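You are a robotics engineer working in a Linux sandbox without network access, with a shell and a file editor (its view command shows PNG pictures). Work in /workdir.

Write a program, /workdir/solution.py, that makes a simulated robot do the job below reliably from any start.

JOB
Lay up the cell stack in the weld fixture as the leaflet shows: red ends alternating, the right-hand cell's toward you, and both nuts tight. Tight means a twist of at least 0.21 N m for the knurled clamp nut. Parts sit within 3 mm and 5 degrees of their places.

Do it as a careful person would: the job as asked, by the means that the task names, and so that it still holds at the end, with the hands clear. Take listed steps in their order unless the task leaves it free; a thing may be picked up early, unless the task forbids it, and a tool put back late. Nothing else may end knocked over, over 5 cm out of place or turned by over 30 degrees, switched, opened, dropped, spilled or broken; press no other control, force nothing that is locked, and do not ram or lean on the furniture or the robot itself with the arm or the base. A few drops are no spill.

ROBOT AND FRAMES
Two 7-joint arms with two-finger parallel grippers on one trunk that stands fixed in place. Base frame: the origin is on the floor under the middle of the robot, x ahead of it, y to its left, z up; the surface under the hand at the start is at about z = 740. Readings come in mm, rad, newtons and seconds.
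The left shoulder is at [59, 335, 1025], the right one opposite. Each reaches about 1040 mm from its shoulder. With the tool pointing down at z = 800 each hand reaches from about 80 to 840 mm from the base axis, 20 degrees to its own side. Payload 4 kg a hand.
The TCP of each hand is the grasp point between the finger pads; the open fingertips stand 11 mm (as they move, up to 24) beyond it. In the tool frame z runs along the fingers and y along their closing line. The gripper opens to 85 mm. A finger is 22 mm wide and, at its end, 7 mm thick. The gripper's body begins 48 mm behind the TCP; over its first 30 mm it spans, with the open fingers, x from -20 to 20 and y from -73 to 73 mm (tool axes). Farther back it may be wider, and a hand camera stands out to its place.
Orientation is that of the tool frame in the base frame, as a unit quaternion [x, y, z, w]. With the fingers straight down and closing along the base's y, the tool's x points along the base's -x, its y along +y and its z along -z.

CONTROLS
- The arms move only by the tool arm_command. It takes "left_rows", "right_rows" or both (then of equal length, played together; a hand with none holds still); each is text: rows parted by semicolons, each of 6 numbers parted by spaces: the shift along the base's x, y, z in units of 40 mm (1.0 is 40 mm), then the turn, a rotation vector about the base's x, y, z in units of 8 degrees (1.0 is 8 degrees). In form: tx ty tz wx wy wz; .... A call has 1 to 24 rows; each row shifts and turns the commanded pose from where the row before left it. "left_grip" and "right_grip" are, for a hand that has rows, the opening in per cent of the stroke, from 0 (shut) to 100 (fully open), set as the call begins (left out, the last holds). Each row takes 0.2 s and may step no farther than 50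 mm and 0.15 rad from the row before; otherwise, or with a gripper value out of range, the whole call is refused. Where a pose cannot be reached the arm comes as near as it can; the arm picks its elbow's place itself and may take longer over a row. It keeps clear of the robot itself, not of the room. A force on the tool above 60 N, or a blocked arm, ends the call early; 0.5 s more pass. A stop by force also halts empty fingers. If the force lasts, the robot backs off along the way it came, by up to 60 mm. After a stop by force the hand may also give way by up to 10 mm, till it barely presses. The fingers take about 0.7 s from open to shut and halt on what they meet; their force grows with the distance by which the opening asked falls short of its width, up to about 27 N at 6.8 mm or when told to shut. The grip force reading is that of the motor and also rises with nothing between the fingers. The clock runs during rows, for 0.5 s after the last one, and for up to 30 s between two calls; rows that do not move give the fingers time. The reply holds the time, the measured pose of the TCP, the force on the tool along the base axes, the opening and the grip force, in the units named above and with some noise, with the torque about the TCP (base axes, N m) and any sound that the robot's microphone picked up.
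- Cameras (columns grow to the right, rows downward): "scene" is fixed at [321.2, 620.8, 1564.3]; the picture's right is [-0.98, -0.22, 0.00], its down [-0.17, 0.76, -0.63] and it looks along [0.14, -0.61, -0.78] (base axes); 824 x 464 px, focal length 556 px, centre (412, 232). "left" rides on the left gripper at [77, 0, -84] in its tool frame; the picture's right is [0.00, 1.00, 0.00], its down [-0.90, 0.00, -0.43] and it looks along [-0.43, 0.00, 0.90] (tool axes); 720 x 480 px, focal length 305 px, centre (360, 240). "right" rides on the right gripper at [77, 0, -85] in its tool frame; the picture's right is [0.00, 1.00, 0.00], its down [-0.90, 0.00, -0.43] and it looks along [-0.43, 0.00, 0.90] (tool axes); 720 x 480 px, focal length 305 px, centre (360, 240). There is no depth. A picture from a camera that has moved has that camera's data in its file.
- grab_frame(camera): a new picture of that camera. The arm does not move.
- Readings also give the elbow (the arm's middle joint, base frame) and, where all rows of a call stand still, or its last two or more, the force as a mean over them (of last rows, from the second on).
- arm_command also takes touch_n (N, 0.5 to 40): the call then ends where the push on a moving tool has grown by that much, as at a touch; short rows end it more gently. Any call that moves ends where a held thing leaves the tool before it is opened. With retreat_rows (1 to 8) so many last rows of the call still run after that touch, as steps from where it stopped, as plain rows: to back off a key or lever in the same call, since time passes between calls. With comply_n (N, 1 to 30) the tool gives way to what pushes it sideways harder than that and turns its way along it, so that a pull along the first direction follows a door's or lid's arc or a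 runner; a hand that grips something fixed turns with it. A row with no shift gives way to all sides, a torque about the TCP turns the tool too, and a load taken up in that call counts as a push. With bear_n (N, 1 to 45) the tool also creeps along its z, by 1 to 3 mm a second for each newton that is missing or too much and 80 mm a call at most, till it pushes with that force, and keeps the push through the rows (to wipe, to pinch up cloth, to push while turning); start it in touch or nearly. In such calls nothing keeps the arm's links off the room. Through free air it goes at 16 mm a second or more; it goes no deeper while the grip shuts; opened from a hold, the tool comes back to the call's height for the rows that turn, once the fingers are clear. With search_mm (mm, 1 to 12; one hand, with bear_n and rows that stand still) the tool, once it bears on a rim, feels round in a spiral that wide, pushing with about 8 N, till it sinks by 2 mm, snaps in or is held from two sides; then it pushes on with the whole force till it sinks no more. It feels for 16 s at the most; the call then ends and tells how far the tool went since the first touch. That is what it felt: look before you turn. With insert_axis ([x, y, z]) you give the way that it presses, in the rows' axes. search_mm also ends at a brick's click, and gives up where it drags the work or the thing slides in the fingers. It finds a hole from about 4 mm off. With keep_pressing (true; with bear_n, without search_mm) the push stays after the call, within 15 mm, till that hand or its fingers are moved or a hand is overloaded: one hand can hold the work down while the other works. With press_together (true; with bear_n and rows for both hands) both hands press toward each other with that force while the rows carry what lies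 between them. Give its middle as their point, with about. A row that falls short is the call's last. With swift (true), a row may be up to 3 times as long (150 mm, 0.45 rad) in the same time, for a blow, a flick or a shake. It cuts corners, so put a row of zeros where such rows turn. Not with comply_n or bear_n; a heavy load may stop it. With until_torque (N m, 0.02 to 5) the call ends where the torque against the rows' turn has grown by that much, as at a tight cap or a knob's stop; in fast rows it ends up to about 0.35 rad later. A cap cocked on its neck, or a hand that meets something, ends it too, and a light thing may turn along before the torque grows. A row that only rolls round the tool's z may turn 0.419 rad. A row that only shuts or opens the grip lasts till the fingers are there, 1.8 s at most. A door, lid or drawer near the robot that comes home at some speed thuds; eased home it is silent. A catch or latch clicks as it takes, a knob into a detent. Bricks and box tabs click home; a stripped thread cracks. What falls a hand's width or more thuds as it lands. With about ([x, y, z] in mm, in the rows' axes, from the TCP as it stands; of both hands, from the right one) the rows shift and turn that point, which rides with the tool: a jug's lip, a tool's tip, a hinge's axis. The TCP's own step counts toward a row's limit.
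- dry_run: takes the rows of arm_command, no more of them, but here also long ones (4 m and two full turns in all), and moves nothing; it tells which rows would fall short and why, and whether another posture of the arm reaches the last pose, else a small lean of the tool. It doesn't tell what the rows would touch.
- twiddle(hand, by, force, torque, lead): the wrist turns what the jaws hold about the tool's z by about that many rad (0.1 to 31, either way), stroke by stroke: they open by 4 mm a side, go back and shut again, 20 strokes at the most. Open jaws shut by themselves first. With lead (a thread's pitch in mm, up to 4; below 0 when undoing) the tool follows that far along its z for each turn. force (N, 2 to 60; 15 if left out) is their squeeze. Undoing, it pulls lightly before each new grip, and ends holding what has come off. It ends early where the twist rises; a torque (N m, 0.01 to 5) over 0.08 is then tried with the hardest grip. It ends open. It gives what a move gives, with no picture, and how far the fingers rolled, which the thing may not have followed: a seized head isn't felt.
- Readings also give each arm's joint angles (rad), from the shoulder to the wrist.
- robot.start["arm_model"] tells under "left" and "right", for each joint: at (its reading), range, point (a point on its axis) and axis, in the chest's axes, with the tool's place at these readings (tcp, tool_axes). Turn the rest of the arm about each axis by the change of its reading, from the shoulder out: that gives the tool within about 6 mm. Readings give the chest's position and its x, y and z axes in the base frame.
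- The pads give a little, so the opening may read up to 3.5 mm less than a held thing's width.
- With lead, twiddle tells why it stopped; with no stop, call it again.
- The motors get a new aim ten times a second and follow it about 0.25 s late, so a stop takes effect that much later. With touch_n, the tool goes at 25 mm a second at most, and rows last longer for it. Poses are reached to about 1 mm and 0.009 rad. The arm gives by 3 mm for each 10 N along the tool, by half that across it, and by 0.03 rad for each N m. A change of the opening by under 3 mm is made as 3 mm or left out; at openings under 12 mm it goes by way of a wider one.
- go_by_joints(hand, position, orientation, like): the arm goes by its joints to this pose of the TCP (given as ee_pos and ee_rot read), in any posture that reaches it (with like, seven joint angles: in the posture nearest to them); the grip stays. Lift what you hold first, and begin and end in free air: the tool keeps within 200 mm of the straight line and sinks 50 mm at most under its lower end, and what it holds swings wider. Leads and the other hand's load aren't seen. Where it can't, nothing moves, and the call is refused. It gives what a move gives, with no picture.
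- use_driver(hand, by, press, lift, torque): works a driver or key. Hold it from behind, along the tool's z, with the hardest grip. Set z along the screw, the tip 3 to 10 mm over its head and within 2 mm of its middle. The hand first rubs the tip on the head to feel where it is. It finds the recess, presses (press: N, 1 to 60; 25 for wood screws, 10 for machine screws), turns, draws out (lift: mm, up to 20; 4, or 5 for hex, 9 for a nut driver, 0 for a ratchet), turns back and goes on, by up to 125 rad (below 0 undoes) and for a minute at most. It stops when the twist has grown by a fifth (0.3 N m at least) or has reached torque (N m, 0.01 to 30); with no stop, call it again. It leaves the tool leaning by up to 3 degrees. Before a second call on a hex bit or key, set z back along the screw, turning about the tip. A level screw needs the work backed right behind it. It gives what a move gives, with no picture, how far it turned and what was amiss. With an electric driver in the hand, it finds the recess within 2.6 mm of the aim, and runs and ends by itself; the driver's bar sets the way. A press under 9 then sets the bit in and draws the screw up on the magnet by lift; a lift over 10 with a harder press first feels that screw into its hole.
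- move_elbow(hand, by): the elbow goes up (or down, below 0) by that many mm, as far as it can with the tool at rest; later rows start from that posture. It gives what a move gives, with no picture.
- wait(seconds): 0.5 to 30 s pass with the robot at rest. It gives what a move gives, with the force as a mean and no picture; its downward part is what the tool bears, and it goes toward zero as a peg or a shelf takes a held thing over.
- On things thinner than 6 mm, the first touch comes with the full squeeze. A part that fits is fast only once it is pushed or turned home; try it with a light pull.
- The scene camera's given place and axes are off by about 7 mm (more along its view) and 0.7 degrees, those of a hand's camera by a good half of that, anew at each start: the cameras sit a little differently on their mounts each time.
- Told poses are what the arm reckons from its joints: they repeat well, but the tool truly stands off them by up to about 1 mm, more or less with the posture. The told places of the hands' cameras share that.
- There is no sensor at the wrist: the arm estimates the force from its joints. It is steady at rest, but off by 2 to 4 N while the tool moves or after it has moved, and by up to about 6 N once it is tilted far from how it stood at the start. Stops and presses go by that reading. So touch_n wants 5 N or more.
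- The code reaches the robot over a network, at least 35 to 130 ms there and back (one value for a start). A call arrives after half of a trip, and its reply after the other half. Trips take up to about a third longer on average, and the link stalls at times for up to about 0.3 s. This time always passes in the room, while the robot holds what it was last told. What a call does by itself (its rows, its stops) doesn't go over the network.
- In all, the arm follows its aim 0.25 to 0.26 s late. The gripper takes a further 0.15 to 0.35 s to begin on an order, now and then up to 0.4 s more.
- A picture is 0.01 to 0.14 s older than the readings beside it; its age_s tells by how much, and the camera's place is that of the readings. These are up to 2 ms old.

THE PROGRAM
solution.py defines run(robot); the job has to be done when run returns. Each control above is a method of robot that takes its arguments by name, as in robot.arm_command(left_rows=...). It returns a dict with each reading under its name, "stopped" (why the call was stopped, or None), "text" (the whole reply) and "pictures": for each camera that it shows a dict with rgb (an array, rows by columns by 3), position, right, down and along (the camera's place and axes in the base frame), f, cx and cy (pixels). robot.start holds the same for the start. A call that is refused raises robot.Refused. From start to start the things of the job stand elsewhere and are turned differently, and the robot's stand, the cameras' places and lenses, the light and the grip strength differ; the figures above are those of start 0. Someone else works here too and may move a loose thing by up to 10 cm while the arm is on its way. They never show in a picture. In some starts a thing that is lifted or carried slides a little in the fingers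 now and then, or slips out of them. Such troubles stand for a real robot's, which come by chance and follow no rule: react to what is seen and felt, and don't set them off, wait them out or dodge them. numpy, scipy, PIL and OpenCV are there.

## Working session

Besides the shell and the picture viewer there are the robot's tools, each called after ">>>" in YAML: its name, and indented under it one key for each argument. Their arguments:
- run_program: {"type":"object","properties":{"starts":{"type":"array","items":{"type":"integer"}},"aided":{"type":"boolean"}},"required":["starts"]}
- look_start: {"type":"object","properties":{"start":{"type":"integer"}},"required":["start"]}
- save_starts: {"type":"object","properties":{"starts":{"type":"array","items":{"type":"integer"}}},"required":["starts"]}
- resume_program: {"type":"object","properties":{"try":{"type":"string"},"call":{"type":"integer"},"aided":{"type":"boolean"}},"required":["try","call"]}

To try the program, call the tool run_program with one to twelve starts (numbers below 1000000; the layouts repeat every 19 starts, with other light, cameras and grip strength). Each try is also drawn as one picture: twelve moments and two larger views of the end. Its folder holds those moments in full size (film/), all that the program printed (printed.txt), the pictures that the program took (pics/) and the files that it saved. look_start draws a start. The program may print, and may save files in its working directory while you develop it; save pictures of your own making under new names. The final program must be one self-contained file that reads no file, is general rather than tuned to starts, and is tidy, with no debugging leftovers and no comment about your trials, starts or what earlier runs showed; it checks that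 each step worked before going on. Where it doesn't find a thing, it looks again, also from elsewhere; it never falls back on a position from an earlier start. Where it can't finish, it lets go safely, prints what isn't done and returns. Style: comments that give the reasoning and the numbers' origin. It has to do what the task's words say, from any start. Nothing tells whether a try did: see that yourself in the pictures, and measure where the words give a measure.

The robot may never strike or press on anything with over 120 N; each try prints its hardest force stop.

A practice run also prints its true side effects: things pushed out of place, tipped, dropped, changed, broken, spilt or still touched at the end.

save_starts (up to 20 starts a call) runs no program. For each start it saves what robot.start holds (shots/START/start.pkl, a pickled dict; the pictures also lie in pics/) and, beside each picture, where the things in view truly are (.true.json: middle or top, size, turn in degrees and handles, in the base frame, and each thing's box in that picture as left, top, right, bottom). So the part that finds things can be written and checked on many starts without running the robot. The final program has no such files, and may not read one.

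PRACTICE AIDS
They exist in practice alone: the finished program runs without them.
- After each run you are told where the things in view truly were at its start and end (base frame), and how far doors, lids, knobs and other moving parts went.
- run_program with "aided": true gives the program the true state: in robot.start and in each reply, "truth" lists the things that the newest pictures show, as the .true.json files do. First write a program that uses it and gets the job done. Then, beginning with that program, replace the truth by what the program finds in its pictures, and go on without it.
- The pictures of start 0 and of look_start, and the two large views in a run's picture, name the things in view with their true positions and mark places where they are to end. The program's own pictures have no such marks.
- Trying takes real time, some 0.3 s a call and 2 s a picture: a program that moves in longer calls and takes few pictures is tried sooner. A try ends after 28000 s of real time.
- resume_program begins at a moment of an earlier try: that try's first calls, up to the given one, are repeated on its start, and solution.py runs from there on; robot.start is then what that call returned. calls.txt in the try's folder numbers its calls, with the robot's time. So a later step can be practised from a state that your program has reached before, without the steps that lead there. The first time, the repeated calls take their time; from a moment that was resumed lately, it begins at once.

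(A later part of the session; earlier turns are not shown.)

```bash
cd /workdir/dev; cat p80*.py
```

```text
# ---------------------------------------------------------------- the job

class Job:
    def __init__(self, robot):
        self.robot = robot
        self.hands = [Hand(robot, 'right'), Hand(robot, 'left')]
        self.bench = Bench()
        self.steps = make_steps()
        self.places = [place for step in self.steps for place in step]
        self.fixture = None
        self.busy = None        # the hand that is out over the bench
        self.move = None        # the move that it is making

    # ------------------------------------------------------------ looking round

    def park(self, hand):
        hand.travel(stance([330, 400 * hand.sign, 1050, 0, 0, 50 * hand.sign]), OPEN)

    def other(self, hand):
        return self.hands[hand is self.hands[0]]

    def use(self, hand):
        """Only one hand is over the bench at a time."""
        if self.busy is not hand:
            self.park(self.other(hand))
        self.busy = hand

    def look(self, hand, target, height, yaw, lean=0.0):
        """A picture of a point. It is of use even if the arm doesn't quite get there."""
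        self.use(hand)
        for more in range(0, 200, 30):
            T = hand.overlooking(target, height + more, yaw, lean)
            if not self.bench.of(LEAFLET) or clearance([T], (OPEN,), solids(self.bench.others())) > 8:
                break
        with contextlib.suppress(Trouble):
            hand.travel(T, OPEN)
        return hand.picture()

    def spot_fixture(self, views):
        """The fixture's rough pose from these pictures, or else from new ones of the bench."""
        stations = [(hand, np.array([x, 150 * hand.sign, BENCH_Z])) for x in (550, 400, 700) for hand in self.hands]
        while True:
            found = [one for view in views for one in guesses(view, FIXTURE, BENCH_Z, np.arange(-28, 29, 4), 1)]
            log('spot', [(round(s, 2), show(T)) for s, T in found])  # dbg
            if found:
                return max(found, key=lambda one: one[0])[1]
            if not stations:
                raise Trouble('the weld fixture is not to be seen')
            views = [self.look(*stations.pop(0), 380, 0)]

    def calibrate(self, hand, T):
        """Measures a hand's camera against the fixture, seen from three sides. A right fit
        meets about 0.7 of the edges."""
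        for turn in (0, 15, 30):
            views = [self.look(hand, carry(T, (0, 0, 30)), 260, hand.sign * (yaw + turn), lean)
                     for yaw, lean in ((5, 15), (90, 0), (180, -20))]
            errors, T, quality = calibrate(views, self.spot_fixture(views[::-1][:1 + turn]))
            log('calibrated', hand.side, errors, quality, show(T))  # dbg
            if quality > 0.5:
                break
        else:
            raise Trouble('the weld fixture could not be measured')
        if self.fixture is None:
            self.fixture = Thing(FIXTURE, pose((*T[:2, 3], BENCH_Z), yaw_of(T)), loose=False)
            self.bench.things.append(self.fixture)
        hand.errors = np.r_[errors, self.fixture.pose[:3, 3] - T[:3, 3]]
        for view in views:
            view.correct(hand.errors)
        return views

    def sweep(self, hand, turn=0):
        """Pictures of a hand's half of the bench: behind the fixture, the rack, and the front."""
        s, middle = hand.sign, self.fixture.pose[:3, 3]
        back, front = ((200, 420), (420, 170)) if s > 0 else ((0, -260), (-290, -60))
        stations = [((120, y, 0), 320, 180 - turn, -22) for y in back] + [((40, 270 * s, 50), 290, 5 + turn, 0)]
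        stations += [((-150, y, 0), 320, 5 + turn, -8) for y in front]
        return [self.look(hand, middle + at, height, s * yaw, lean) for at, height, yaw, lean in stations]

    def survey(self):
        T = self.spot_fixture([View(self.robot.start['pictures'][hand.side], OPEN, hand.errors) for hand in self.hands])
        views = []
        for hand in self.hands:
            views += self.calibrate(hand, T) + self.sweep(hand)
            T = self.fixture.pose
        self.bench.take_in(views)
        for rack in RACKS:
            self.bench.add_rack(rack, views)
        self.bench.add_leaflet(T)
        for hand in self.hands:
            hand.far_x = T[0, 3] + 120

    def search_round(self, kind, near):
        """Looks at a spot from four sides for a missing thing, standing or fallen. A true sighting
        of a fallen one scores 0.3 to 0.6, others up to 0.2; one far off the spot is looked at again."""
        for last in (False, True):
            hand = min(self.hands, key=lambda hand: norm(hand.shoulder - near) - 120 * (hand is self.busy))
            views = [self.look(hand, near, 280, hand.sign * yaw, 11) for yaw in (275, 185, 95, 5)]
            self.bench.take_in(views)
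            if kind not in self.bench.missing():
                return
            score, thing = fallen_sighting(views, kind, self.bench, near, 180)
            log('  sighting', kind.name, near, round(score, 2), show(thing.pose), 'TRUTH', true_near(views[-1].truth, kind, thing.pose) or true_all(views[-1].truth, kind))  # dbg
            if score > 0.26 and (last or norm(thing.middle[:2] - near[:2]) < 70):
                self.bench.things.append(thing)
                return
            if score < 0.15:
                return
            near = np.r_[thing.middle[:2], BENCH_Z]

    def search(self, kind):
        """Looks for a missing thing where one was lost, and then all over the bench."""
        bench = self.bench
        while bench.lost[kind] and kind in bench.missing():
            self.search_round(kind, bench.lost[kind].pop())
        for turn in (0, 70):
            if kind in bench.missing():
                views = [view for hand in self.hands for view in self.sweep(hand, turn)]
                bench.take_in(views)
                for spot in hunches(views, kind, bench):
                    if kind in bench.missing():
                        self.search_round(kind, spot)
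        bench.lost[kind].clear()

    # ------------------------------------------------------------ taking up

    def inspect(self, move):
        """Looks at a standing thing from close above, and tells whether all there is as was planned for."""
        hand, thing = move.hand, move.thing
        before, known = thing.pose, list(self.bench.things)
        yaw = hand.numbers(pick_pose(hand, move.grasp, before))[5]
        # From a little to one side, a tall thing shows its face, and with that its lean.
        aside = pose(yaw=yaw)[:3, 1] * (55 if thing.kind.height > 50 else 0)
        aside *= np.sign(aside @ (hand.shoulder - thing.top))
        thing.views = [self.look(hand, thing.top + aside, 200, yaw, min(max(move.grasp.lean, -12), 12))]
        self.bench.check(thing.views, thing, close=True)
        self.bench.take_in(thing.views)
        change = inv(before) @ thing.pose
        log('  inspect', self.bench.things == known, show(change))  # dbg
        return self.bench.things == known and norm(change[:3, 3]) < 5 and norm(turn_of(change)) < 5

    def approach(self, move):
        """Brings the open fingers close to a thing, and measures it once more from there."""
        hand, grasp, thing = move.hand, move.grasp, move.thing
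        kind, views = thing.kind, thing.views
        self.bench.stir(thing)
        hand.travel(pick_pose(hand, grasp, thing.pose) @ grasp.way[0], opening(grasp.span, PICK_PLAY))
        close = hand.picture()
        spread = (1.5, 1.5, 1.5, 1, 1, 1) if move.rescue else known_spread(kind)
        T, edges = settle([*views, close], kind, thing.pose, spread, 2.5, self.bench.others(thing))
        log('  hover', edges, round(colour_at(close, kind, T, True), 2), show(inv(thing.pose) @ T), show(T))  # dbg
        if not move.rescue and edges[-1] * colour_at(close, kind, T, alone=True) < 0.25:
            raise Trouble('the %s is no longer where it was' % kind.name)
        thing.pose = move.origin = T

    def grab(self, move):
        """Feels the open fingers round a thing, and shuts them."""
        hand, grasp, thing = move.hand, move.grasp, move.thing
        tool = pick_pose(hand, grasp, thing.pose)
        way = [tool @ step for step in grasp.way]
        hand.move(way[0] @ pose(-3 * grasp.out))
        for n, goal in enumerate(way[1:]):
            if hand.feel(goal, 15.0 if n else 7.0) and (inv(goal) @ hand.tool)[:3, 3] @ grasp.out > 2.5:
                hand.move(way[0])
                raise Trouble('the fingers met something beside the %s' % thing.kind.name)
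            log('  way', bool(hand.reply['stopped']), show(inv(goal) @ hand.tool), hand.force) if move.rescue else 0  # dbg
        if grasp.sink and not hand.reply['stopped']:
            hand.feel(way[-1] @ pose(-grasp.sink * grasp.out), 5.0, 1.0)
        hand.grip(0)
        log('  gripped', hand.width, hand.reply[hand.side + '_finger_force'], hand.force, show(inv(tool) @ hand.tool))  # dbg
        # On these hard things the pads give by 1 mm at the most; a bridge may also turn between them.
        if not grasp.width - (4 if thing.kind is BRIDGE else 2) < hand.width < grasp.span + 2.5:
            self.back_out(move)
            raise Trouble('the fingers did not shut on the %s as they should' % thing.kind.name)
        hand.hold = grasp.squared(grasp.pose @ inv(thing.pose @ grasp.pick) @ hand.tool)
        hand.load, hand.held_width, thing.loose = thing, min(hand.width, grasp.width), False

    def back_out(self, move):
        """Leaves a thing as it was, after the fingers have shut on it."""
        hand, grasp = move.hand, move.grasp
        hand.load = None
        hand.grip(opening(max(grasp.span, hand.width), PICK_PLAY))
        hand.move(hand.aim @ grasp.way[0])

    def lift(self, move):
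        """A fallen thing may be caught under something, so it is lifted by feel."""
        hand, thing = move.hand, move.thing
        if not move.rescue:
            hand.move(shifted(hand.aim, 30 * Z), 10.0)
            return
        planner, start = Planner(self.hands, self.bench, thing), hand.aim
        if hand.feel(shifted(start, planner.way_out(move.grasp)), 16 + 10 * thing.kind.mass):
            hand.feel(start)
            self.back_out(move)
            thing.loose = True
            raise Trouble('the %s is caught on something' % thing.kind.name)
        note('lifted', move, hand.picture())  # dbg
        move.origin = planner.refuge(hand, move.grasp, move.origin)

    def stand_up(self, move):
        """Tips a lying cell upright, bearing down a little so that its foot stays on the mat."""
        hand, arc = move.hand, rising(move.origin)
        hand.follow([hand.aim] + [shifted(T @ hand.hold, -min(n / 2, 1.5) * Z) for n, T in enumerate(arc)])
        self.let_go(move, arc[-1])

    def shove(self, thing):
        """Pushes a thing that the fingers can't get round, if there is a way to."""
        for cost, hand, width, first, last in Planner(self.hands, self.bench, thing).pushes()[:12]:
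            self.use(hand)
            if hand.allows([hand.aloft(first), first, last, hand.aloft(last)]):
                log('SHOVE', thing.kind.name, hand.side, round(cost, 1), width, hand.numbers(first), hand.numbers(last))  # dbg
                self.bench.snags.append(first)
                self.bench.stir(thing)
                hand.travel(shifted(first, 30 * Z), width)
                if not hand.feel(first):
                    hand.feel(last, 14 + 10 * thing.kind.mass)
                log('  shoved', hand.reply['stopped'], hand.numbers(hand.aim), hand.force)  # dbg
                thing.pose = shifted(thing.pose, (hand.aim - first)[:3, 3] * (1, 1, 0))
                hand.move(shifted(hand.aim, 6 * unit((first - last)[:3, 3])), 8.0)
                hand.move(hand.aloft(hand.aim), 15.0)
                return

    # ------------------------------------------------------------ handing over

    def meet(self, move):
        """Holds the thing out where the other hand can take it, and gives that hand's move."""
        giver, taker = move.hand, self.other(move.hand)
        planner = Planner(self.hands, self.bench, move.thing)
        for _, T, taking in planner.meetings(giver, giver.hold, giver.width, planner.takings(taker, move.place))[:12]:
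            take, leave = T @ taking.grasp.pose, taking.goal @ taking.grasp.pose
            log('  meeting', show(T), gshow(taking.grasp), giver.numbers(T @ giver.hold), taker.numbers(take))  # dbg
            if giver.allows([giver.aloft(giver.aim), T @ giver.hold]):
                giver.travel(T @ giver.hold)
                if taker.allows([take @ pose((0, 0, -100)), take]):
                    taking.origin = planner.refuge(taker, taking.grasp, move.origin)
                    return taking
        raise Trouble('the %s could not be handed over' % move.thing.kind.name)

    def hand_over(self, move):
        """Gives the thing to the other hand. As it may have swung in the first one, it is
        measured from there and from two places on the other's way."""
        taking = self.meet(move)
        giver, taker, thing, grasp = move.hand, taking.hand, move.thing, taking.grasp
        views, fingers = [giver.picture()], [(make_fingers(giver.width), giver.tool)]
        take = thing.pose @ grasp.pose
        aside = -60 * np.sign((inv(take) @ giver.tool @ pose((0, 0, -100)))[1, 3])
        try:
            for step, reach in ((pose((0, aside, -100)), 10), (grasp.way[0] @ pose(10 * grasp.out), 3)):
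                taker.move(thing.pose @ grasp.pose @ step, width=grasp.width + 20)
                views.append(taker.picture())
                thing.pose, edges = tumbled_fit(views, thing.kind, thing.pose, reach, fingers)
                log('  offered', round(edges, 2), show(inv(giver.tool @ inv(giver.hold)) @ thing.pose), 'TRUTH', true_near(views[-1].truth, thing.kind, thing.pose))  # dbg
            giver.hold = inv(thing.pose) @ giver.tool
            self.grab(taking)
        except Trouble:
            self.withdraw(taker)
            raise
        self.busy, self.move, giver.load = taker, taking, None
        giver.grip(opening(move.grasp.width, 20))
        self.withdraw(giver)
        return taking

    def withdraw(self, hand):
        hand.move(hand.aim @ pose((0, 0, -100)), 15.0)
        self.park(hand)

    # ------------------------------------------------------------ setting down

    def gauge(self, move, view):
        """Measures how the thing sits in the fingers."""
        hand, thing = move.hand, move.thing
        T = held_pose(view, thing.kind, thing.pose, move.grasp.frame)
        log('  in hand', show(inv(thing.pose @ move.grasp.frame) @ T @ move.grasp.frame), 'w', hand.width)  # dbg
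        note('gauge', move, view, out=T)  # dbg
        thing.pose, hand.hold = T, inv(T) @ view.tool

    def witness(self, move):
        """Has the other hand look at a held sheet or cell from the side. Its own camera sees it
        end on, and can hardly tell how far along it is held."""
        hand, other, thing = move.hand, self.other(move.hand), move.thing
        hand.travel(hand.aloft(move.goal @ hand.hold))
        hand.picture()
        with contextlib.suppress(Trouble):
            other.travel(other.overlooking(thing.middle, 140, 270 * other.sign, 48), OPEN)
        view = other.picture()
        self.park(other)
        T = side_pose(view, thing.kind, thing.pose, move.grasp.frame, [(make_fingers(hand.width), hand.tool)])
        log('  witness', show(inv(thing.pose @ move.grasp.frame) @ T @ move.grasp.frame), 'TRUTH', true_near(view.truth, thing.kind, T))  # dbg
        note('witness', move, view, out=T)  # dbg
        hand.hold = move.grasp.squared(inv(T) @ hand.tool)

    def sight(self, move):
        """Takes a picture, and from it measures both the thing and its goal, so that the
        camera's and the arm's errors drop out. The busbars go by the carrier's windows."""
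        view = move.hand.picture()
        # Close over the comb, a sheet's foot can't be told from the slot behind it.
        if move.thing.kind not in SHEETS:
            self.gauge(move, view)
        anchor = self.bench.of(CARRIER)[0] if move.thing.kind in BUSBARS else self.fixture
        T, (edges,) = settle([view], anchor.kind, anchor.pose, (1, 1, 1, 0.1, 0.1, 0.2), 2, self.bench.others(anchor),
                             pose(carry(anchor.pose, (0, 0, 60 * (anchor.kind is FIXTURE)))))
        seen = T @ inv(self.fixture.pose @ pose((0, 0, CARRIER_Z * (anchor.kind is CARRIER)))) @ move.goal
        log('  anchor', round(edges, 2), show(inv(move.goal) @ seen), 'miss', show(inv(seen) @ move.thing.pose))  # dbg
        return seen

    def let_go(self, move, T, loose=True):
        """Opens the fingers from a thing that is to rest at T, and draws them off it."""
        hand, grasp = move.hand, move.grasp
        move.thing.pose, move.thing.loose, hand.load = T, loose, None
        hand.grip(opening(grasp.width, PUT_PLAY))
        hand.move(hand.aim @ pose((grasp.depth + 10) * grasp.out), 8.0)

    def set_down(self, move, T):
        """Sets a thing on the mat, or back in its rack, and lets go when that bears it."""
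        hand = move.hand
        hand.travel(shifted(T @ hand.hold, 45 * Z))
        self.gauge(move, hand.picture())
        hand.move(shifted(T @ hand.hold, 35 * Z))
        hand.feel(shifted(T @ hand.hold, -4 * Z))
        log('  set down', show(inv(T) @ hand.tool @ inv(hand.hold)), hand.force)  # dbg
        self.let_go(move, T)

    def line_up(self, move, offset):
        """Brings the thing to just over its guides, and gives its goal as seen from there."""
        hand, entry = move.hand, move.place.entry
        # A sheet first stops where the camera sees its foot against the fixture's plain floor.
        first = (move.goal @ move.grasp.frame)[:3, :3] @ ((35, 0, 30) if move.thing.kind in SHEETS else (0, 0, 20))
        hand.travel(shifted(move.goal @ hand.hold, first + entry * Z))
        self.gauge(move, hand.picture())
        seen = shifted(move.goal, offset)
        # Small moves end up to 1 mm off, so it closes in till one ends well.
        for height in (12, 8, 5, 3):
            hand.move(shifted(seen @ hand.hold, (entry + height) * Z))
            seen = shifted(self.sight(move), offset)
            miss = inv(seen) @ move.thing.pose
            if height < 12 and norm(miss[:2, 3]) < 0.5 and tilt_of(miss) < 0.5:
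                break
        return seen

    def insert(self, move):
        """Feeds a thing into its place by feel. If it catches, it is lifted, measured again and
        tried a little to one side."""
        hand, place, kind = move.hand, move.place, move.thing.kind
        obstacles = solids(self.bench.others(move.thing))
        widths = move.grasp.width, opening(move.grasp.width, PUT_PLAY)
        for n, (dx, dy) in enumerate(((0, 0), (0, 0), (0, 0.8), (0, -0.8), (1.2, 0), (-1.2, 0), (2.5, 0), (-2.5, 0))):
            if kind in (*SHEETS, CELL) and (n in (1, 4) or n == 0 and move.rescue):
                self.witness(move)
            seen = self.line_up(move, (dx, dy, 0))
            # Beside a neighbour the fingers can't follow a cell to the floor; it slides the last bit.
            short = next((z for z in range(25) if kind is not CELL
                          or clearance([shifted(move.goal @ hand.hold, z * Z)], widths, obstacles) > 1), 25)
            hand.feel(shifted(seen @ hand.hold, (short or -3) * Z), 8.0)
            left = (inv(seen) @ hand.tool @ inv(hand.hold))[2, 3]
            log('  fed', bool(hand.reply['stopped']), 'short', short, show(inv(seen) @ hand.tool @ inv(hand.hold)), hand.force)  # dbg
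            if left < short + min(place.entry / 2, 6):
                break
            log('  CAUGHT')  # dbg
            hand.move(shifted(hand.aim, (place.entry + 20 - left) * Z), 8.0)
        else:
            raise Trouble('the %s did not go in' % place.name)
        place.move = move
        if kind is NUT:
            self.tighten(move)
        self.let_go(move, shifted(move.goal, -place.thread * Z), loose=False)

    def twiddle(self, hand, by, torque):
        """Turns a nut down, and tells whether the twist rose. The stud is M8, so 1.25 mm a turn."""
        hand.note(self.robot.twiddle(hand=hand.side, by=by, force=20, torque=torque, lead=1.25))
        hand.aim = hand.tool
        log('  twiddle', torque, hand.reply.get('fingers rolled'), hand.reply['stopped'], hand.numbers(hand.aim))  # dbg
        return bool(hand.reply['stopped'])

    def tighten(self, move):
        """Spins a nut down till it stops twice running at 0.3 N m. As the wrist's reading of a twist
        can be 0.2 N m off, it then gets a last turn up to 0.45 N m or till the pads slip."""
        hand, stops = move.hand, []
        hand.load = None
        tight = shifted(move.goal @ move.grasp.pose, -move.place.thread * Z)
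        while len(stops) < 8 and stops[-2:] != [True, True]:
            stops.append(self.twiddle(hand, 31, 0.3))
            # The open fingers go back onto the stud's axis, 3 mm up for the turns of the next call.
            level = pose(tight[:3, 3] + 3 * Z, yaw_of(hand.aim)) @ DOWN
            hand.follow([hand.aim, level, level])
        self.twiddle(hand, 1.5, 0.45)
        hand.unwind()

    def press(self, move):
        """Pushes a thing that stands proud down into its guides, one finger each side of its middle."""
        hand, thing = move.hand, move.thing
        tools = [thing.pose @ pose((0, 0, thing.kind.height + fingertip(45)), yaw_of(move.grasp.side) + turn) @ DOWN
                 for turn in (90, -90)]
        tool = min(tools, key=lambda tool: strain(hand, tool, thing.kind))
        hand.travel(shifted(tool, 8 * Z), 45)
        hand.feel(shifted(tool, (move.goal[2, 3] - thing.pose[2, 3] - 4) * Z), 14.0)
        hand.move(shifted(hand.aim, 25 * Z))

    def seated(self, move):
        """Looks whether a thing sits in its place, and measures it."""
        hand, thing, place = move.hand, move.thing, move.place
        seat = min(place.seats(self.fixture.pose), key=lambda T: norm(turn_of(inv(T) @ thing.pose)))
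        self.use(hand)
        yaw = hand.numbers(hand.aim if thing.kind is NUT else move.goal @ move.grasp.pose)[5]
        thing.views = [self.look(hand, thing.top + pose(yaw=yaw)[:3, 1] * aside, 170, yaw) for aside in (-45, 45)]
        return self.bench.seated(thing, seat, place.entry + place.thread)

    def confirm(self, move):
        """Checks a thing in its place, and helps it home if it stands proud. If it doesn't get
        there, it counts as loose again."""
        place, thing = move.place, move.thing
        for attempt in range(3):
            if self.seated(move):
                thing.views = []
                return
            over = norm(thing.pose[:2, 3] - move.goal[:2, 3]) < 4
            if thing not in self.bench.things or not over or thing.kind in BUSBARS or attempt == 2:
                break
            if thing.kind is NUT:
                move.hand.travel(thing.pose @ move.grasp.pose, opening(move.grasp.width, PICK_PLAY))
                self.tighten(move)
            else:
                self.press(move)
        place.move, thing.loose = None, True
        raise Trouble('the %s does not sit right' % place.name)

    # ------------------------------------------------------------ the steps

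    def choose(self, moves):
        """The cheapest of the moves that the arm's joints allow."""
        for move in sorted(moves, key=lambda move: move.cost)[:12]:
            hand, take, leave = move.hand, pick_pose(move.hand, move.grasp, move.thing.pose), move.goal @ move.grasp.pose
            self.use(hand)
            over = shifted(leave, (move.place.entry + 15 if move.place else 15) * Z)
            if hand.allows([hand.aloft(take), take, hand.aloft(take), hand.aloft(leave), over, leave]):
                return move
            log('  not allowed', hand.side, hand.numbers(take), hand.numbers(leave))  # dbg
        return None

    def best_move(self, planners, place):
        """A move in two parts takes longer, so it is weighed only where the direct ones are awkward."""
        moves = [move for planner in planners for move in planner.direct(place)]
        return (self.choose([move for move in moves if move.cost < AWKWARD])
                or self.choose([move for move in moves if move.cost >= AWKWARD]
                               + [move for planner in planners for move in planner.indirect(place)]))

    def plan(self, places):
        """The next move toward filling one of these places. What has fallen may be in the way of
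        the rest, so it goes first if it can."""
        bench = self.bench
        if not any(place.move for place in self.places):
            for thing in hemmed_in(self.hands, bench, self.fixture.pose, self.places):
                move = self.choose(Planner(self.hands, bench, thing).staging(next(p for p in self.places if p.kind is thing.kind)))
                if move:
                    return move
        kinds = [place.kind for place in places]
        for kind in bench.missing():
            if kind in kinds and bench.lost[kind] or kind is kinds[0] and not bench.loose(kind):
                self.search(kind)
        planners = functools.lru_cache(None)(lambda thing: Planner(self.hands, bench, thing))
        for fallen, place in itertools.product((True, False), places):
            move = self.best_move([planners(thing) for thing in bench.loose(place.kind) if thing.fallen == fallen], place)
            if move:
                return move
        found = sorted((thing for kind in kinds for thing in bench.loose(kind)), key=lambda thing: -thing.fallen * thing.middle[2])
        if not found:
            raise Trouble('no %s was found' % kinds[0].name)
        if found[0].fallen or found[0].kind not in SHEETS:
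            self.shove(found[0])
        bench.forget(found[0])
        raise Trouble('the %s could not be taken as it lay' % found[0].kind.name)

    def advance(self, places):
        """Makes one move toward filling one of these places."""
        move = self.move = self.plan(places)
        log(move.place.name if move.place else 'STAGE ' + move.thing.kind.name, 'RESCUE' * move.rescue, 'RELAY' * move.relay, move.hand.side, 'cost %.1f' % move.cost, gshow(move.grasp), show(move.thing.pose), '->', show(move.goal))  # dbg
        if not move.rescue and not self.inspect(move):
            return
        # The try is held against this grasp till it has succeeded, so that another is chosen next.
        self.bench.snags.append(pick_pose(move.hand, move.grasp, move.thing.pose))
        self.approach(move)
        self.grab(move)
        if move.grasp.use == 'raise':
            self.stand_up(move)
            return
        self.lift(move)
        self.bench.snags.pop()
        if move.relay:
            move = self.hand_over(move)
        if move.place:
            self.insert(move)
            self.confirm(move)
        else:
            self.set_down(move, move.goal)

    def tidy_up(self):
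        """After each move, done or not: what is still held is put down, and what has left the
        fingers, or lies and may have been stirred by them, will have to be found again."""
        hand, move, self.move = self.busy, self.move, None
        if hand.load and not hand.lost_load():
            with contextlib.suppress(Trouble):
                self.set_down(move, move.origin)
        if hand.load and not hand.lost_load():
            raise Trouble('the %s could not be put down' % hand.load.kind.name)
        if hand.load:
            hand.load.pose = hand.tool @ inv(hand.hold)
        for thing in [thing for thing in self.bench.things if thing is hand.load or thing.fallen and not thing.views]:
            self.bench.forget(thing)
        hand.load = None

    def work(self, step):
        """Fills the places of one step. They are all looked at again if there was trouble meanwhile,
        and in the last step, whose parts only lie in their windows."""
        troubles, doubtful = 0, list(step) * (step is self.steps[-1])
        for _ in range(8 * len(step) + 12):
            snapshot(self)  # dbg
            places = [place for place in step if not place.move]
            if not places and not doubtful:
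                return
            try:
                if places:
                    self.advance(places)
                else:
                    self.confirm(doubtful.pop().move)
            except (Trouble, self.robot.Refused) as trouble:
                print('Trouble:', trouble)
                log('TROUBLE', trouble)  # dbg
                troubles, doubtful = troubles + 1, list(step)
            self.tidy_up()
            if troubles > MOST_TROUBLES:
                break
        raise Trouble('a step could not be finished')

    def do(self):
        try:
            self.survey()
            for step in self.steps:
                self.work(step)
        except (Trouble, self.robot.Refused) as trouble:
            print('Giving up:', trouble)
        for hand in self.hands:
            with contextlib.suppress(Trouble, self.robot.Refused):
                self.park(hand)
        left = [place.name for place in self.places if not place.move]
        print('Not in place: ' + ', '.join(left) if left else 'The stack is laid up and both nuts are tight.')


MOST_TROUBLES = 9       # in one step


def run(robot):
    robot = Recorder(robot)  # dbg
    try:  # dbg
        Job(robot).do()  # dbg
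    except Exception:  # dbg
        import traceback; log(traceback.format_exc()); print('CRASH')  # dbg
    finally:  # dbg
        robot.save()  # dbg
    return  # dbg
    Job(robot).do()
```

```bash
cd /workdir/dev; cat p70*.py
```

```text
# ---------------------------------------------------------------- the leaflet's steps

class Place:
    """Where a thing belongs. entry: how far it slides down its guides; thread: how far it is
    screwed down after that."""

    def __init__(self, name, kind, at, entry, yaw=0, thread=0.0):
        self.name, self.kind, self.pose, self.entry, self.thread = name, kind, pose(at, yaw), entry, thread
        self.move = None        # the move that has filled it

    def seats(self, T):
        """All the poses in which the thing sits right, with the fixture at T."""
        return [T @ self.pose @ pose(yaw=turn) for turn in range(0, 360, self.kind.period or 90)]


CARRIER_Z, TERMINAL_Z, NUT_Z = FLOOR + 91, FLOOR + 94.8, FLOOR + 99.5


def make_steps():
    """The leaflet's steps 2 to 6. The robot stands on the fixture's -x side, so the right-hand
    cell is the one at -y, and its red end is toward the robot at a turn of 180 degrees."""
    sides = (('left', 1), ('right', -1))
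    sheets = [Place('middle separator', SEPARATOR, (0, 0, FLOOR), COMB_TOP - FLOOR)]
    sheets += [Place(side + ' separator', SEPARATOR, (0, a * PITCH, FLOOR), COMB_TOP - FLOOR) for side, a in sides]
    sheets += [Place(side + ' plate', PLATE, (0, a * PLATE_Y, FLOOR), COMB_TOP - FLOOR) for side, a in sides]
    # The cells that have to be turned round go first, while the separators can still give way.
    cells = [Place('cell %d from the right' % (n + 1), CELL, (0, (n - 1.5) * PITCH, FLOOR), PLATE.height, 180 * (1 - n % 2))
             for n in (2, 0, 1, 3)]
    carrier = [Place('carrier', CARRIER, (0, 0, CARRIER_Z), STUD_TOP - CARRIER_Z)]
    nuts = [Place(side + ' nut', NUT, (0, a * STUD_Y, NUT_Z), 3, thread=STUD_TOP - 3 - NUT_Z) for side, a in sides]
    bars = [Place('far %s bridge' % side, BRIDGE, (TERMINAL_X, a * PITCH, TERMINAL_Z), 5) for side, a in sides]
    bars += [Place('near bridge', BRIDGE, (-TERMINAL_X, 0, TERMINAL_Z), 5),
             Place('black lug', BLACK_LUG, (-TERMINAL_X, 1.5 * PITCH, TERMINAL_Z), 5),
             Place('red lug', RED_LUG, (-TERMINAL_X, -1.5 * PITCH, TERMINAL_Z), 5)]
    return sheets, cells, carrier, nuts, bars


# ---------------------------------------------------------------- ways to hold a thing

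PICK_PLAY, PUT_PLAY = 14.0, 8.0


def opening(width, play):
    """Openings under 12 mm are reached by way of a wider one, so none is used."""
    return min(max(14.0, width + play), OPEN)


class Grasp:
    """A way to hold a thing. side is a pose on its surface, with z pointing out of it: the fingers
    close along its y and reach `depth` mm past it. lean tips the wrist toward the camera's side.
    use: 'place' if the thing can go into its place so, 'lift' if it can only be taken elsewhere
    or handed over, 'raise' if it can only be tipped upright."""

    def __init__(self, kind, side, width, depth, lean, cost, use, sink=0.0):
        self.kind, self.side, self.width, self.depth, self.lean = kind, side, width, depth, lean
        self.cost, self.use = cost, use
        self.sink = sink            # how much deeper the fingers feel for what is behind a thin edge
        self.frame = side @ pose((0, 0, -depth / 2))
        # The fingers are 22 mm wide, so with a lean it is their corner that reaches the depth.
        sine, cosine = abs(math.sin(math.radians(lean))), math.cos(math.radians(lean))
        beyond = max(0, depth / 2 - 11 * sine) / max(cosine, 1e-6)
        aside = math.copysign(max(0, 11 - depth / max(2 * sine, 1e-6)), lean)
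        self.pose = self.frame @ pose(pitch=-lean) @ DOWN @ pose((-aside, 0, beyond - fingertip(width)))
        self.out = self.pose[:3, :3].T @ side[:3, 2]        # away from the thing, in the tool frame
        self.way = [pose(self.out * (depth + 8)), np.eye(4)]
        self.pick, self.span = self.pose, width             # the same while the thing still lies

    def squared(self, hold):
        """The pads square a thing up, so of the tool's pose on it only the place and the pitch
        in their plane are left open."""
        T = inv(self.frame) @ hold
        return self.frame @ pose((T[0, 3], 0, T[2, 3]), pitch=math.degrees(math.atan2(-T[0, 2], -T[2, 2]))) @ DOWN

    def slanted(self, roll):
        """The same for a sheet that leans too far for the fingers to get in line with it. They
        straddle its rim at an angle, and it swings into line between them as it is lifted."""
        cosine, across = math.cos(math.radians(roll)), self.depth * math.tan(math.radians(roll))
        grasp = copy.copy(self)
        grasp.pick = self.side @ pose(roll=roll) @ pose(-across / 2 * Y) @ inv(self.side) @ self.pose
        grasp.span, grasp.cost = abs(across) + self.width / cosine, self.cost + 1 + (roll / 30) ** 2
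        return grasp

    def hooked(self, sign):
        """The same for a thing that only just fits between the fingers: tilted by 10 degrees, one
        finger comes down beside it and pushes it along, while the other is lowered behind it."""
        tip = np.array([0, sign * OPEN / 2, fingertip(OPEN)])
        tilted = pose(tip, roll=10 * sign) @ pose(-tip)
        grasp = copy.copy(self)
        grasp.way = [shifted(tilted, self.out * (self.depth + 8) + 4 * sign * Y), shifted(tilted, 4 * sign * Y),
                     shifted(tilted, -sign * Y), pose(-4 * sign * Y)]
        return grasp


def top_grasps(kind, sides, depths, best_lean, x=0.0, leans=range(-48, 49, 6)):
    """From above. sides: the turn of the fingers, and the thing's width there. A bridge's block
    is held well enough across its corners to be taken out of a tight spot, and so is a cell near one end."""
    return [Grasp(kind, pose((x, 0, kind.height), yaw), width, depth, lean,
                  abs(lean - best_lean) / 12 + (lean / 25) ** 4 + depths.index(depth) + abs(x) / 20 + 3 * askew,
                  'lift' if askew or abs(x) * kind.mass > 25 else 'place')
            for yaw, width in sides for askew in [kind is BRIDGE and yaw % 90 > 0] for depth in depths for lean in leans]


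def rim_grasps(kind, width, depth, leans=range(-45, 46, 15)):
    """By its faces, anywhere round the rim of a sheet or a cell."""
    half = kind.boxes[0][1][0]
    grasps = [grasp for x in (-60, -32, 32, 60) for grasp in top_grasps(kind, ((0, width), (180, width)), (depth,), 0, x, leans)]
    sides = [(pose((x, 0, 0), roll=180), x) for x in (-60, -32, 0, 32, 60)]
    sides += [(pose((a * half, 0, kind.height / 2 + z), pitch=90 * a), half) for a in (-1, 1) for z in (-24, 0, 24)]
    return grasps + [Grasp(kind, side @ pose(yaw=yaw), width, depth, lean, abs(x) / 20 + (lean / 40) ** 2, 'lift')
                     for side, x in sides for yaw in (0, 180) for lean in leans]


def slanted_grasps(kind, width):
    return [grasp.slanted(a * roll) for grasp in rim_grasps(kind, width, 14, (-15, 0, 15)) for a in (-1, 1) for roll in (20, 35, 50)]


def edge_grasps(kind, width, thickness):
    """Across a sheet that lies on its face, with the fingertips 1.5 mm short of what it lies on,
    or, where it lies hollow, past it."""
    grasps = []
    for a, x, yaw, lean in itertools.product((-1, 1), range(-48, 49, 16), (0, 180), range(-30, 31, 10)):
        side = pose((x, a * thickness / 2, kind.height / 2), roll=-90 * a) @ pose(yaw=yaw)
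        cost = 2 + abs(x) / 25
        grasps.append(Grasp(kind, side, width, thickness - 1.5, lean, cost + abs(lean) / 4, 'lift', 6 * (thickness < 5)))
        grasps += [Grasp(kind, side, width, thickness + abs(lean) / 3, lean, cost + abs(lean) / 20, 'lift')] * (lean != 0)
        # Where one edge is propped up, the tool stays more upright, so as not to dig in at the other.
        for roll in (-24, -14, 14, 24) * (abs(lean) < 25):
            sine, cosine = math.sin(math.radians(abs(roll))), math.cos(math.radians(roll))
            high = width * sine + thickness * cosine
            grasps.append(Grasp(kind, side @ pose(-thickness / 2 * Z, roll=roll) @ pose(high / 2 * Z),
                                width * cosine + thickness * sine, high - 1.5, lean, cost + 2 + abs(lean) / 10, 'lift', 3))
    return [one for grasp in grasps for one in ([grasp] if grasp.width < OPEN - 4 else map(grasp.hooked, (-1, 1)))]


def terminal_grasps():
    """A lying cell is too wide for the hand, but a terminal stands out by 3 mm, which is enough to
    raise it by. The more the tool leans, the more of the pads' side edges bears on it."""
    return [Grasp(CELL, pose((a * TERMINAL_X, 0, 94.2), yaw) @ pose((math.copysign(7, lean), 0, 0)), 20, 2.2, lean,
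                  (90 - abs(lean)) / 15, 'raise', 2.5)
            for a in (-1, 1) for yaw in (90, 270) for lean in (-88, -75, -60, -45, 45, 60, 75, 88)]


ROUND = range(0, 360, 30)
GRASPS = {SEPARATOR: top_grasps(SEPARATOR, ((0, 3), (180, 3)), (22,), 18),
          PLATE: top_grasps(PLATE, ((0, 8), (180, 8)), (19.5, 11.5), 18),
          CELL: top_grasps(CELL, ((0, 26), (180, 26)), (14,), 12),
          CARRIER: top_grasps(CARRIER, ((90, 22), (270, 22)), (14,), 0),
          NUT: top_grasps(NUT, [(yaw, 30) for yaw in ROUND], (11.5,), 0),
          BRIDGE: top_grasps(BRIDGE, [(yaw, norm(np.abs(pose(yaw=yaw)[:2, 1]) @ (24, 16))) for yaw in ROUND], (12.5,), 0),
          RED_LUG: top_grasps(RED_LUG, [(yaw, 15.5) for yaw in ROUND], (14.7,), 0),
          BLACK_LUG: top_grasps(BLACK_LUG, [(yaw, 15.5) for yaw in ROUND], (14.7,), 0)}
# Further ones for things that have fallen.
RESCUES = {SEPARATOR: rim_grasps(SEPARATOR, 3, 18) + slanted_grasps(SEPARATOR, 3) + edge_grasps(SEPARATOR, 80, 3),
           PLATE: rim_grasps(PLATE, 8, 18) + slanted_grasps(PLATE, 8) + edge_grasps(PLATE, 84, 8),
           CELL: rim_grasps(CELL, 26, 26) + terminal_grasps(),
           BRIDGE: [Grasp(BRIDGE, pose(yaw=yaw, roll=180), 52, 12, lean, 0, 'lift') for yaw in (0, 180) for lean in range(-48, 49, 12)]}


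def strain(hand, T, kind):
    """A cost for coming near the end of the arm's reach or of its last joint's range."""
    slack = hand.slack(T, kind.mass)
    turn = hand.turn_left(T) if slack >= 0 else -90
    if turn < -10:
        return math.inf
    return max(0, 2 - slack / 20) + max(0, 2 - turn / 8) + abs(hand.numbers(T)[5]) / 600


def clearance(poses, widths, obstacles):
    """The least room that the gripper has at these poses and openings; none if it is in the bench."""
    boxes = solids([(make_gripper(width), T) for T in poses for width in widths])
    return gap(boxes, obstacles, 10.0) if bounds(boxes)[0][:, 2].min() > BENCH_Z - 1 else 0


def crowding(room):
    return math.inf if room < 1.0 else max(0, 8 - room) / 3


def pick_pose(hand, grasp, T):
    """A far thing may be taken a little askew; the fingers square it up as they shut."""
    return hand.in_reach(T @ grasp.pick, carry(T, grasp.frame[:3, 3]), grasp.kind.mass, 8)


def pick_costs(hands, bench, thing, obstacles):
    """What it costs to take up a thing, for each hand and grasp that can."""
    kind, T, costs = thing.kind, thing.pose, {}
    for hand, grasp in itertools.product(hands, GRASPS[kind] + RESCUES.get(kind, []) * thing.fallen):
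        tool = T @ grasp.pick
        if tool[2, 2] > (0.1 if grasp.pick is grasp.pose else -0.7) or hand.slack(tool, kind.mass) < -45:
            continue
        tool = pick_pose(hand, grasp, T)
        cost = grasp.cost + strain(hand, tool, kind) + norm(turn_of(inv(tool) @ T @ grasp.pick))
        cost += 5 * bench.snags_at(tool)
        widths = grasp.width, opening(grasp.span, PICK_PLAY)
        room = clearance([tool], widths, obstacles) if cost < math.inf else 0
        if thing.fallen and room >= 1:
            way = [tool @ step for step in grasp.way]
            above = [shifted(way[0], z * Z) for z in range(0, 140, 20)]
            room = min(room, clearance(way + above, widths[1:], obstacles), 4 * clearance(above, widths[1:], solids([(kind, T)])))
            cost += 4 * (1 + tool[2, 2]) ** 2
        if room >= 1:
            costs[hand, grasp] = cost + crowding(room)
    return costs


def put_costs(holds, T, entry, obstacles, short=0.0):
    """The same for setting a thing down at T, or letting it go so many mm short of that."""
    costs = {}
    for hand, grasp in holds:
        tool = T @ grasp.pose
        cost = strain(hand, shifted(tool, (entry + 15) * Z), grasp.kind) if tool[2, 2] < -0.4 else math.inf
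        if cost < math.inf:
            cost += crowding(clearance([shifted(tool, short * Z)], (grasp.width, opening(grasp.width, PUT_PLAY)), obstacles))
        if cost < math.inf:
            costs[hand, grasp] = cost
    return costs


def place_costs(holds, place, fixture, obstacles):
    """For each hand and grasp: (the cost of filling a place, the thing's pose there)."""
    # A nut is spun down about the tool's axis, and the wrist needs room to turn.
    holds = [(hand, grasp) for hand, grasp in holds if grasp.use == 'place' and not (place.kind is NUT and grasp.lean)]
    ways = {}
    for T in place.seats(shifted(fixture, place.thread * Z)):
        for (hand, grasp), cost in put_costs(holds, T, place.entry, obstacles, 20 * (place.kind is CELL)).items():
            if place.kind is NUT:
                cost += (170 - hand.turn_left(T @ grasp.pose)) / 40
            ways.setdefault((hand, grasp), []).append((cost, T))
    return ways


# ---------------------------------------------------------------- ways to move a thing

class Move:
    """A hand takes a thing from its origin to a goal: its place, a free spot, or, with relay,
    the other hand, which then takes it to its place."""

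    def __init__(self, cost, hand, grasp, thing, goal, place=None, relay=False):
        self.cost, self.hand, self.grasp, self.thing = cost, hand, grasp, thing
        self.goal, self.place, self.relay, self.rescue = goal, place, relay, thing.fallen
        self.origin = thing.pose        # where it is put down if the move can't be finished


AWKWARD = 7.0       # an easy move costs 0 to 3


class Planner:
    """The moves that there are for one thing, as the bench stands."""

    def __init__(self, hands, bench, thing):
        self.hands, self.bench, self.thing, self.kind = hands, bench, thing, thing.kind
        self.fixture = bench.of(FIXTURE)[0].pose
        self.obstacles = solids(bench.others(thing))
        self.picks = pick_costs(hands, bench, thing, self.obstacles) if thing.loose else {}
        self.lifts = {hold: cost for hold, cost in self.picks.items() if hold[1].use != 'raise'}

    def is_free(self, place):
        """Whether no other thing has fallen into a place or across the way to it."""
        way = solids([(self.kind, shifted(place.seats(self.fixture)[0], z * Z)) for z in (0, place.entry)])
        return all(gap(way, solids([(thing.kind, thing.pose)])) > 0
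                   for thing in self.bench.things if thing.fallen and thing is not self.thing)

    def direct(self, place):
        """To its place in one go, with no more turning on the way than is needed."""
        return [Move(self.picks[hand, grasp] + cost + abs(turn) / 150, hand, grasp, self.thing, T, place)
                for (hand, grasp), ways in place_costs(self.picks, place, self.fixture, self.obstacles).items() if self.is_free(place)
                for cost, T in ways for turn in [hand.numbers(T @ grasp.pose)[5] - hand.numbers(self.thing.pose @ grasp.pick)[5]]]

    def indirect(self, place):
        return self.staging(place) + (self.rolling() + self.raising() + self.relays(place) if self.thing.fallen else [])

    def free_spots(self, rest):
        """Poses on bare mat with room round them, those nearest to the fixture's front first."""
        low, high = bounds(solids([(self.kind, rest)]))
        low, high = low.min(0) - 12, high.max(0) + 12
        foot = np.array(list(itertools.product(np.arange(low[0], high[0] + 4, 5), np.arange(low[1], high[1] + 4, 5), [0])))
        places = carry(self.fixture, list(itertools.product(range(-300, 61, 20), range(-400, 501, 20), [0])))
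        places = places[np.argsort(np.linalg.norm(places - carry(self.fixture, (-190, 0, 0)), axis=1))]
        yaws = range(0, 360 if tilt_of(self.thing.pose) > 8 else self.kind.period or 90, 90)
        bare = np.array([self.bench.is_bare(places[:, None] + carry(pose(yaw=yaw), foot)).all(1) for yaw in yaws])
        for i, j in zip(*np.nonzero(bare.T)):
            T = pose(places[i], yaws[j]) @ rest
            if gap(solids([(self.kind, T)]), self.obstacles) > 20:
                yield T

    def staging(self, place):
        """Upright onto a free spot, from which it can go to its place. Sheets don't stand by themselves."""
        finals = place_costs(list(itertools.product(self.hands, GRASPS[self.kind])), place, self.fixture, self.obstacles)
        moves, spots = [], 0
        for T in itertools.islice(self.free_spots(np.eye(4)), 200 * bool(self.lifts and finals and self.kind not in SHEETS)):
            puts = put_costs(self.lifts, T, 0, self.obstacles)
            again = pick_costs(self.hands, self.bench, Thing(self.kind, T), self.obstacles) if puts else {}
            rest = min((again[hold] + cost for hold in again for cost, _ in finals.get(hold, ())), default=None)
            if rest is not None:
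                moves += [Move(self.picks[hold] + cost + rest, *hold, self.thing, T) for hold, cost in puts.items()]
                spots += 1
                if spots == 12:
                    break
        return moves

    def rolling(self):
        """A bridge that lies on its back is first laid on its side."""
        rests = [pose((0, 0, 12), pitch=a * 90) for a in (-1, 1)] * (self.kind is BRIDGE and tilt_of(self.thing.pose) > 110)
        return [Move(self.picks[hold] + cost, *hold, self.thing, T) for rest in rests
                for T in itertools.islice(self.free_spots(rest), 12) for hold, cost in put_costs(self.lifts, T, 0, self.obstacles).items()]

    def raising(self):
        """A lying cell is tipped up about the lower edge of its foot."""
        moves = []
        for (hand, grasp), cost in self.picks.items():
            arc = rising(self.thing.pose) if grasp.use == 'raise' else ()
            if arc and gap(solids([(CELL, T) for T in arc[3:]]), self.obstacles) > -2:
                tools = [T @ grasp.pose for T in arc] + [arc[-1] @ grasp.pose @ pose((0, 0, -40))]
                cost += max(strain(hand, T, CELL) for T in tools) + crowding(clearance(tools, (34,), self.obstacles))
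                if cost < math.inf:
                    moves.append(Move(cost + 3, hand, grasp, self.thing, arc[-1]))
        return moves

    def takings(self, taker, place):
        """The second halves of a hand-over, best first."""
        grasps = [grasp for grasp in GRASPS[self.kind] + RESCUES[self.kind]
                  if grasp.pick is grasp.pose and grasp.lean in (-30, -15, 0, 12, 15, 24, 30)]
        moves = [Move(cost + grasp.cost, taker, grasp, self.thing, T, place) for (_, grasp), ways
                 in place_costs([(taker, grasp) for grasp in grasps], place, self.fixture, self.obstacles).items()
                 for cost, T in [min(ways, key=lambda way: way[0])]]
        return sorted(moves, key=lambda move: move.cost)

    def meetings(self, giver, hold, width, takings):
        """(cost, the thing's pose, taking) for handing it over above the fixture. Both tools lean
        alike, each with its wrist on its own side."""
        found, grip = [], solids([(make_gripper(w), hold @ pose((0, 0, -z))) for w, z in ((width, 0), (OPEN, 0), (OPEN, 40))])
        for taking in takings:
            grasp = taking.grasp
            room = gap(solids([(make_gripper(grasp.width + 20), grasp.pose @ pose((0, 0, -z))) for z in (0, 30)]), grip, 15)
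            a, b = hold[:3, 2], grasp.pose[:3, 2]
            if room < 4 or a @ b > 0.7:
                continue
            left, up = unit(b - a) * giver.sign, -unit(a + b + 1e-3 * np.cross(a, X))
            up = unit(up - left * (up @ left))
            level = np.eye(4)
            level[:3, :3] = np.cross(left, up), left, up
            for yaw, pitch in itertools.product((0, -25, 25), (0, -20, -40)):
                T = pose((self.fixture[0, 3] - 30, 0, CLEAR_Z + 90), yaw, pitch) @ level @ pose(-self.kind.height / 2 * Z)
                cost = strain(giver, T @ hold, self.kind) + strain(taking.hand, T @ grasp.pose, self.kind)
                if cost < math.inf:
                    found.append((cost + taking.cost + (15 - room) / 5 + (abs(yaw) + abs(pitch + 20)) / 40, T, taking))
        return sorted(found, key=lambda one: one[0])

    def relays(self, place):
        """To the other hand, which can take it as it has to be held for its place."""
        moves = []
        for giver, taker in (self.hands, self.hands[::-1]) if self.kind in (*SHEETS, CELL) and self.is_free(place) else ():
            grasps = sorted((grasp for hand, grasp in self.lifts if hand is giver), key=lambda grasp: self.picks[giver, grasp])
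            takings = self.takings(taker, place) if grasps else []
            for grasp in grasps[:12]:
                moves += [Move(self.picks[giver, grasp] + cost + 2, giver, grasp, self.thing, T, place, relay=True)
                          for cost, T, _ in self.meetings(giver, grasp.pose, grasp.width, takings)[:1]]
        return moves

    def refuge(self, hand, grasp, otherwise):
        """Where it can be put down from a grasp: in a free slot of its rack, or on the mat any way up."""
        slots = [thing.pose @ pose((0, y, RACK_FLOOR), yaw) for thing in self.bench.things if thing.kind in RACKS
                 for y, _, kind in thing.kind.slots if kind is self.kind for yaw in (0, 180)]
        rests = [pose(roll=roll) for roll in (0, 90, -90)[self.kind in SHEETS:]]
        rests = [shifted(T, -bounds(solids([(self.kind, T)]))[0][:, 2].min() * Z) for T in rests]
        for T in itertools.chain(slots, *[itertools.islice(self.free_spots(rest), 24) for rest in rests]):
            if gap(solids([(self.kind, T)]), self.obstacles) > -1 and put_costs([(hand, grasp)], T, 30, self.obstacles):
                return T
        return otherwise

    def pushers(self, frame, far):
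        """(cost, hand, opening, first and last tool pose) for pushing it so far along a frame's x.
        The fingers' narrow sides push, as low as they can; for a wide thing they are apart."""
        bulk = solids([(self.kind, self.thing.pose)])
        low, high = bounds(moved(bulk, inv(frame)))
        width, behind = 45 * (high[:, 1].max() - low[:, 1].min() > 70), low[:, 0].min() - 18
        for hand, turn, lean in itertools.product(self.hands, (0, 180), (0, 20, -20)):
            for z, back in itertools.product(np.arange(max(BENCH_Z + 2 + abs(lean) / 5 - frame[2, 3], -26), 1, 6), (0, 20)):
                tools = [frame @ pose((x, 0, z), turn, lean) @ DOWN @ pose(-fingertip(width) * Z)
                         for x in np.linspace(behind - back, behind + far + 7, 3 + far // 20)]
                above = [shifted(tools[0], up * Z) for up in range(0, 140, 20)]
                cost = abs(lean) / 20 + 5 * self.bench.snags_at(tools[0]) + max(strain(hand, tools[n], NUT) for n in (0, -1))
                if cost < math.inf and min(clearance(above, (width,), bulk), clearance(tools + above, (width,), self.obstacles)) > 2:
                    yield cost, hand, width, tools[0], tools[-1]
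                    break

    def pushes(self):
        """Pushes toward the open mat, best first. What lies high up is pushed only till it juts out."""
        middle, bulk = self.thing.middle, solids([(self.kind, self.thing.pose)])
        foot, touch = bounds(bulk)[0][:, 2].min(), min(gap(bulk, self.obstacles), 0) - 2.5
        rest = shifted(self.thing.pose, -np.r_[middle[:2], foot])
        spots = np.array([carry(T, (0, 0, self.kind.height / 2)) for T in self.free_spots(rest)]).reshape(-1, 3)
        found = []
        for yaw in [*range(0, 360, 45), *yaw_of(self.thing.pose) + np.arange(0, 360, 90)]:
            frame, blocked = pose(middle, yaw), False
            for far in range(40, 41 if foot > BENCH_Z + 30 else 201, 40):
                blocked = min(gap(moved(bulk, pose(frame[:3, 0] * (far - n) + 1.5 * Z)), self.obstacles) for n in (0, 25)) < touch
                if blocked and far > 40:
                    break
                left = np.linalg.norm((spots - carry(frame, (far, 0, 0)))[:, :2], axis=1).min(initial=400)
                found += [(cost + left / 30 + far * (1 + 3 * max(frame[0, 0], 0)) / 200 + 6 * blocked, *push)
                          for cost, *push in self.pushers(frame, far)]
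                if blocked:
                    break
        return sorted(found, key=lambda one: one[0])

    def way_out(self, grasp):
        """A first step, straight up or toward the hand, after which the thing can rise freely."""
        T = self.thing.pose
        steps = [50 * unit(Z + share * (T @ grasp.side)[:3, 2]) for share in (0, 0.5, 2)]
        return max(steps, key=lambda step: min(-1, gap(solids([(self.kind, shifted(T, by)) for by in (
            step / 4, step / 2, step, step + 30 * Z, step + 60 * Z)]), self.obstacles)))


def rising(T):
    """The poses of a lying cell as it is tipped upright, or none if its foot's edge isn't level."""
    edge = min(carry(T, [(0, y, 0) for y in (-13, 13)]), key=lambda point: point[2])
    if abs(T[2, 0]) > 0.1 or not 30 < tilt_of(T) < 100:
        return []
    turn = unit(np.cross(T[:3, 2], Z)) * tilt_of(T)
    return [nudge([*edge, *turn * share]) @ shifted(T, -edge) for share in np.linspace(0, 1, 16)]


def hemmed_in(hands, bench, fixture, places):
    """The low things that will be much harder to get at once the stack stands beside them."""
    stack = [(place.kind, place.seats(fixture)[0]) for place in places if place.kind in (PLATE, CELL, CARRIER)]
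    for thing in [thing for kind in (NUT, *BUSBARS) for thing in bench.loose(kind)]:
        now = bench.others(thing)
        later = stack + [(kind, T) for kind, T in now if kind not in (*SHEETS, CELL, CARRIER)]
        costs = [min(pick_costs(hands, bench, thing, solids(some)).values(), default=99) for some in (now, later)]
        log("  hemmed?", thing.kind.name, costs) if costs[1] > 4 else 0  # dbg
        if costs[1] > costs[0] + 2.5:
            yield thing
```

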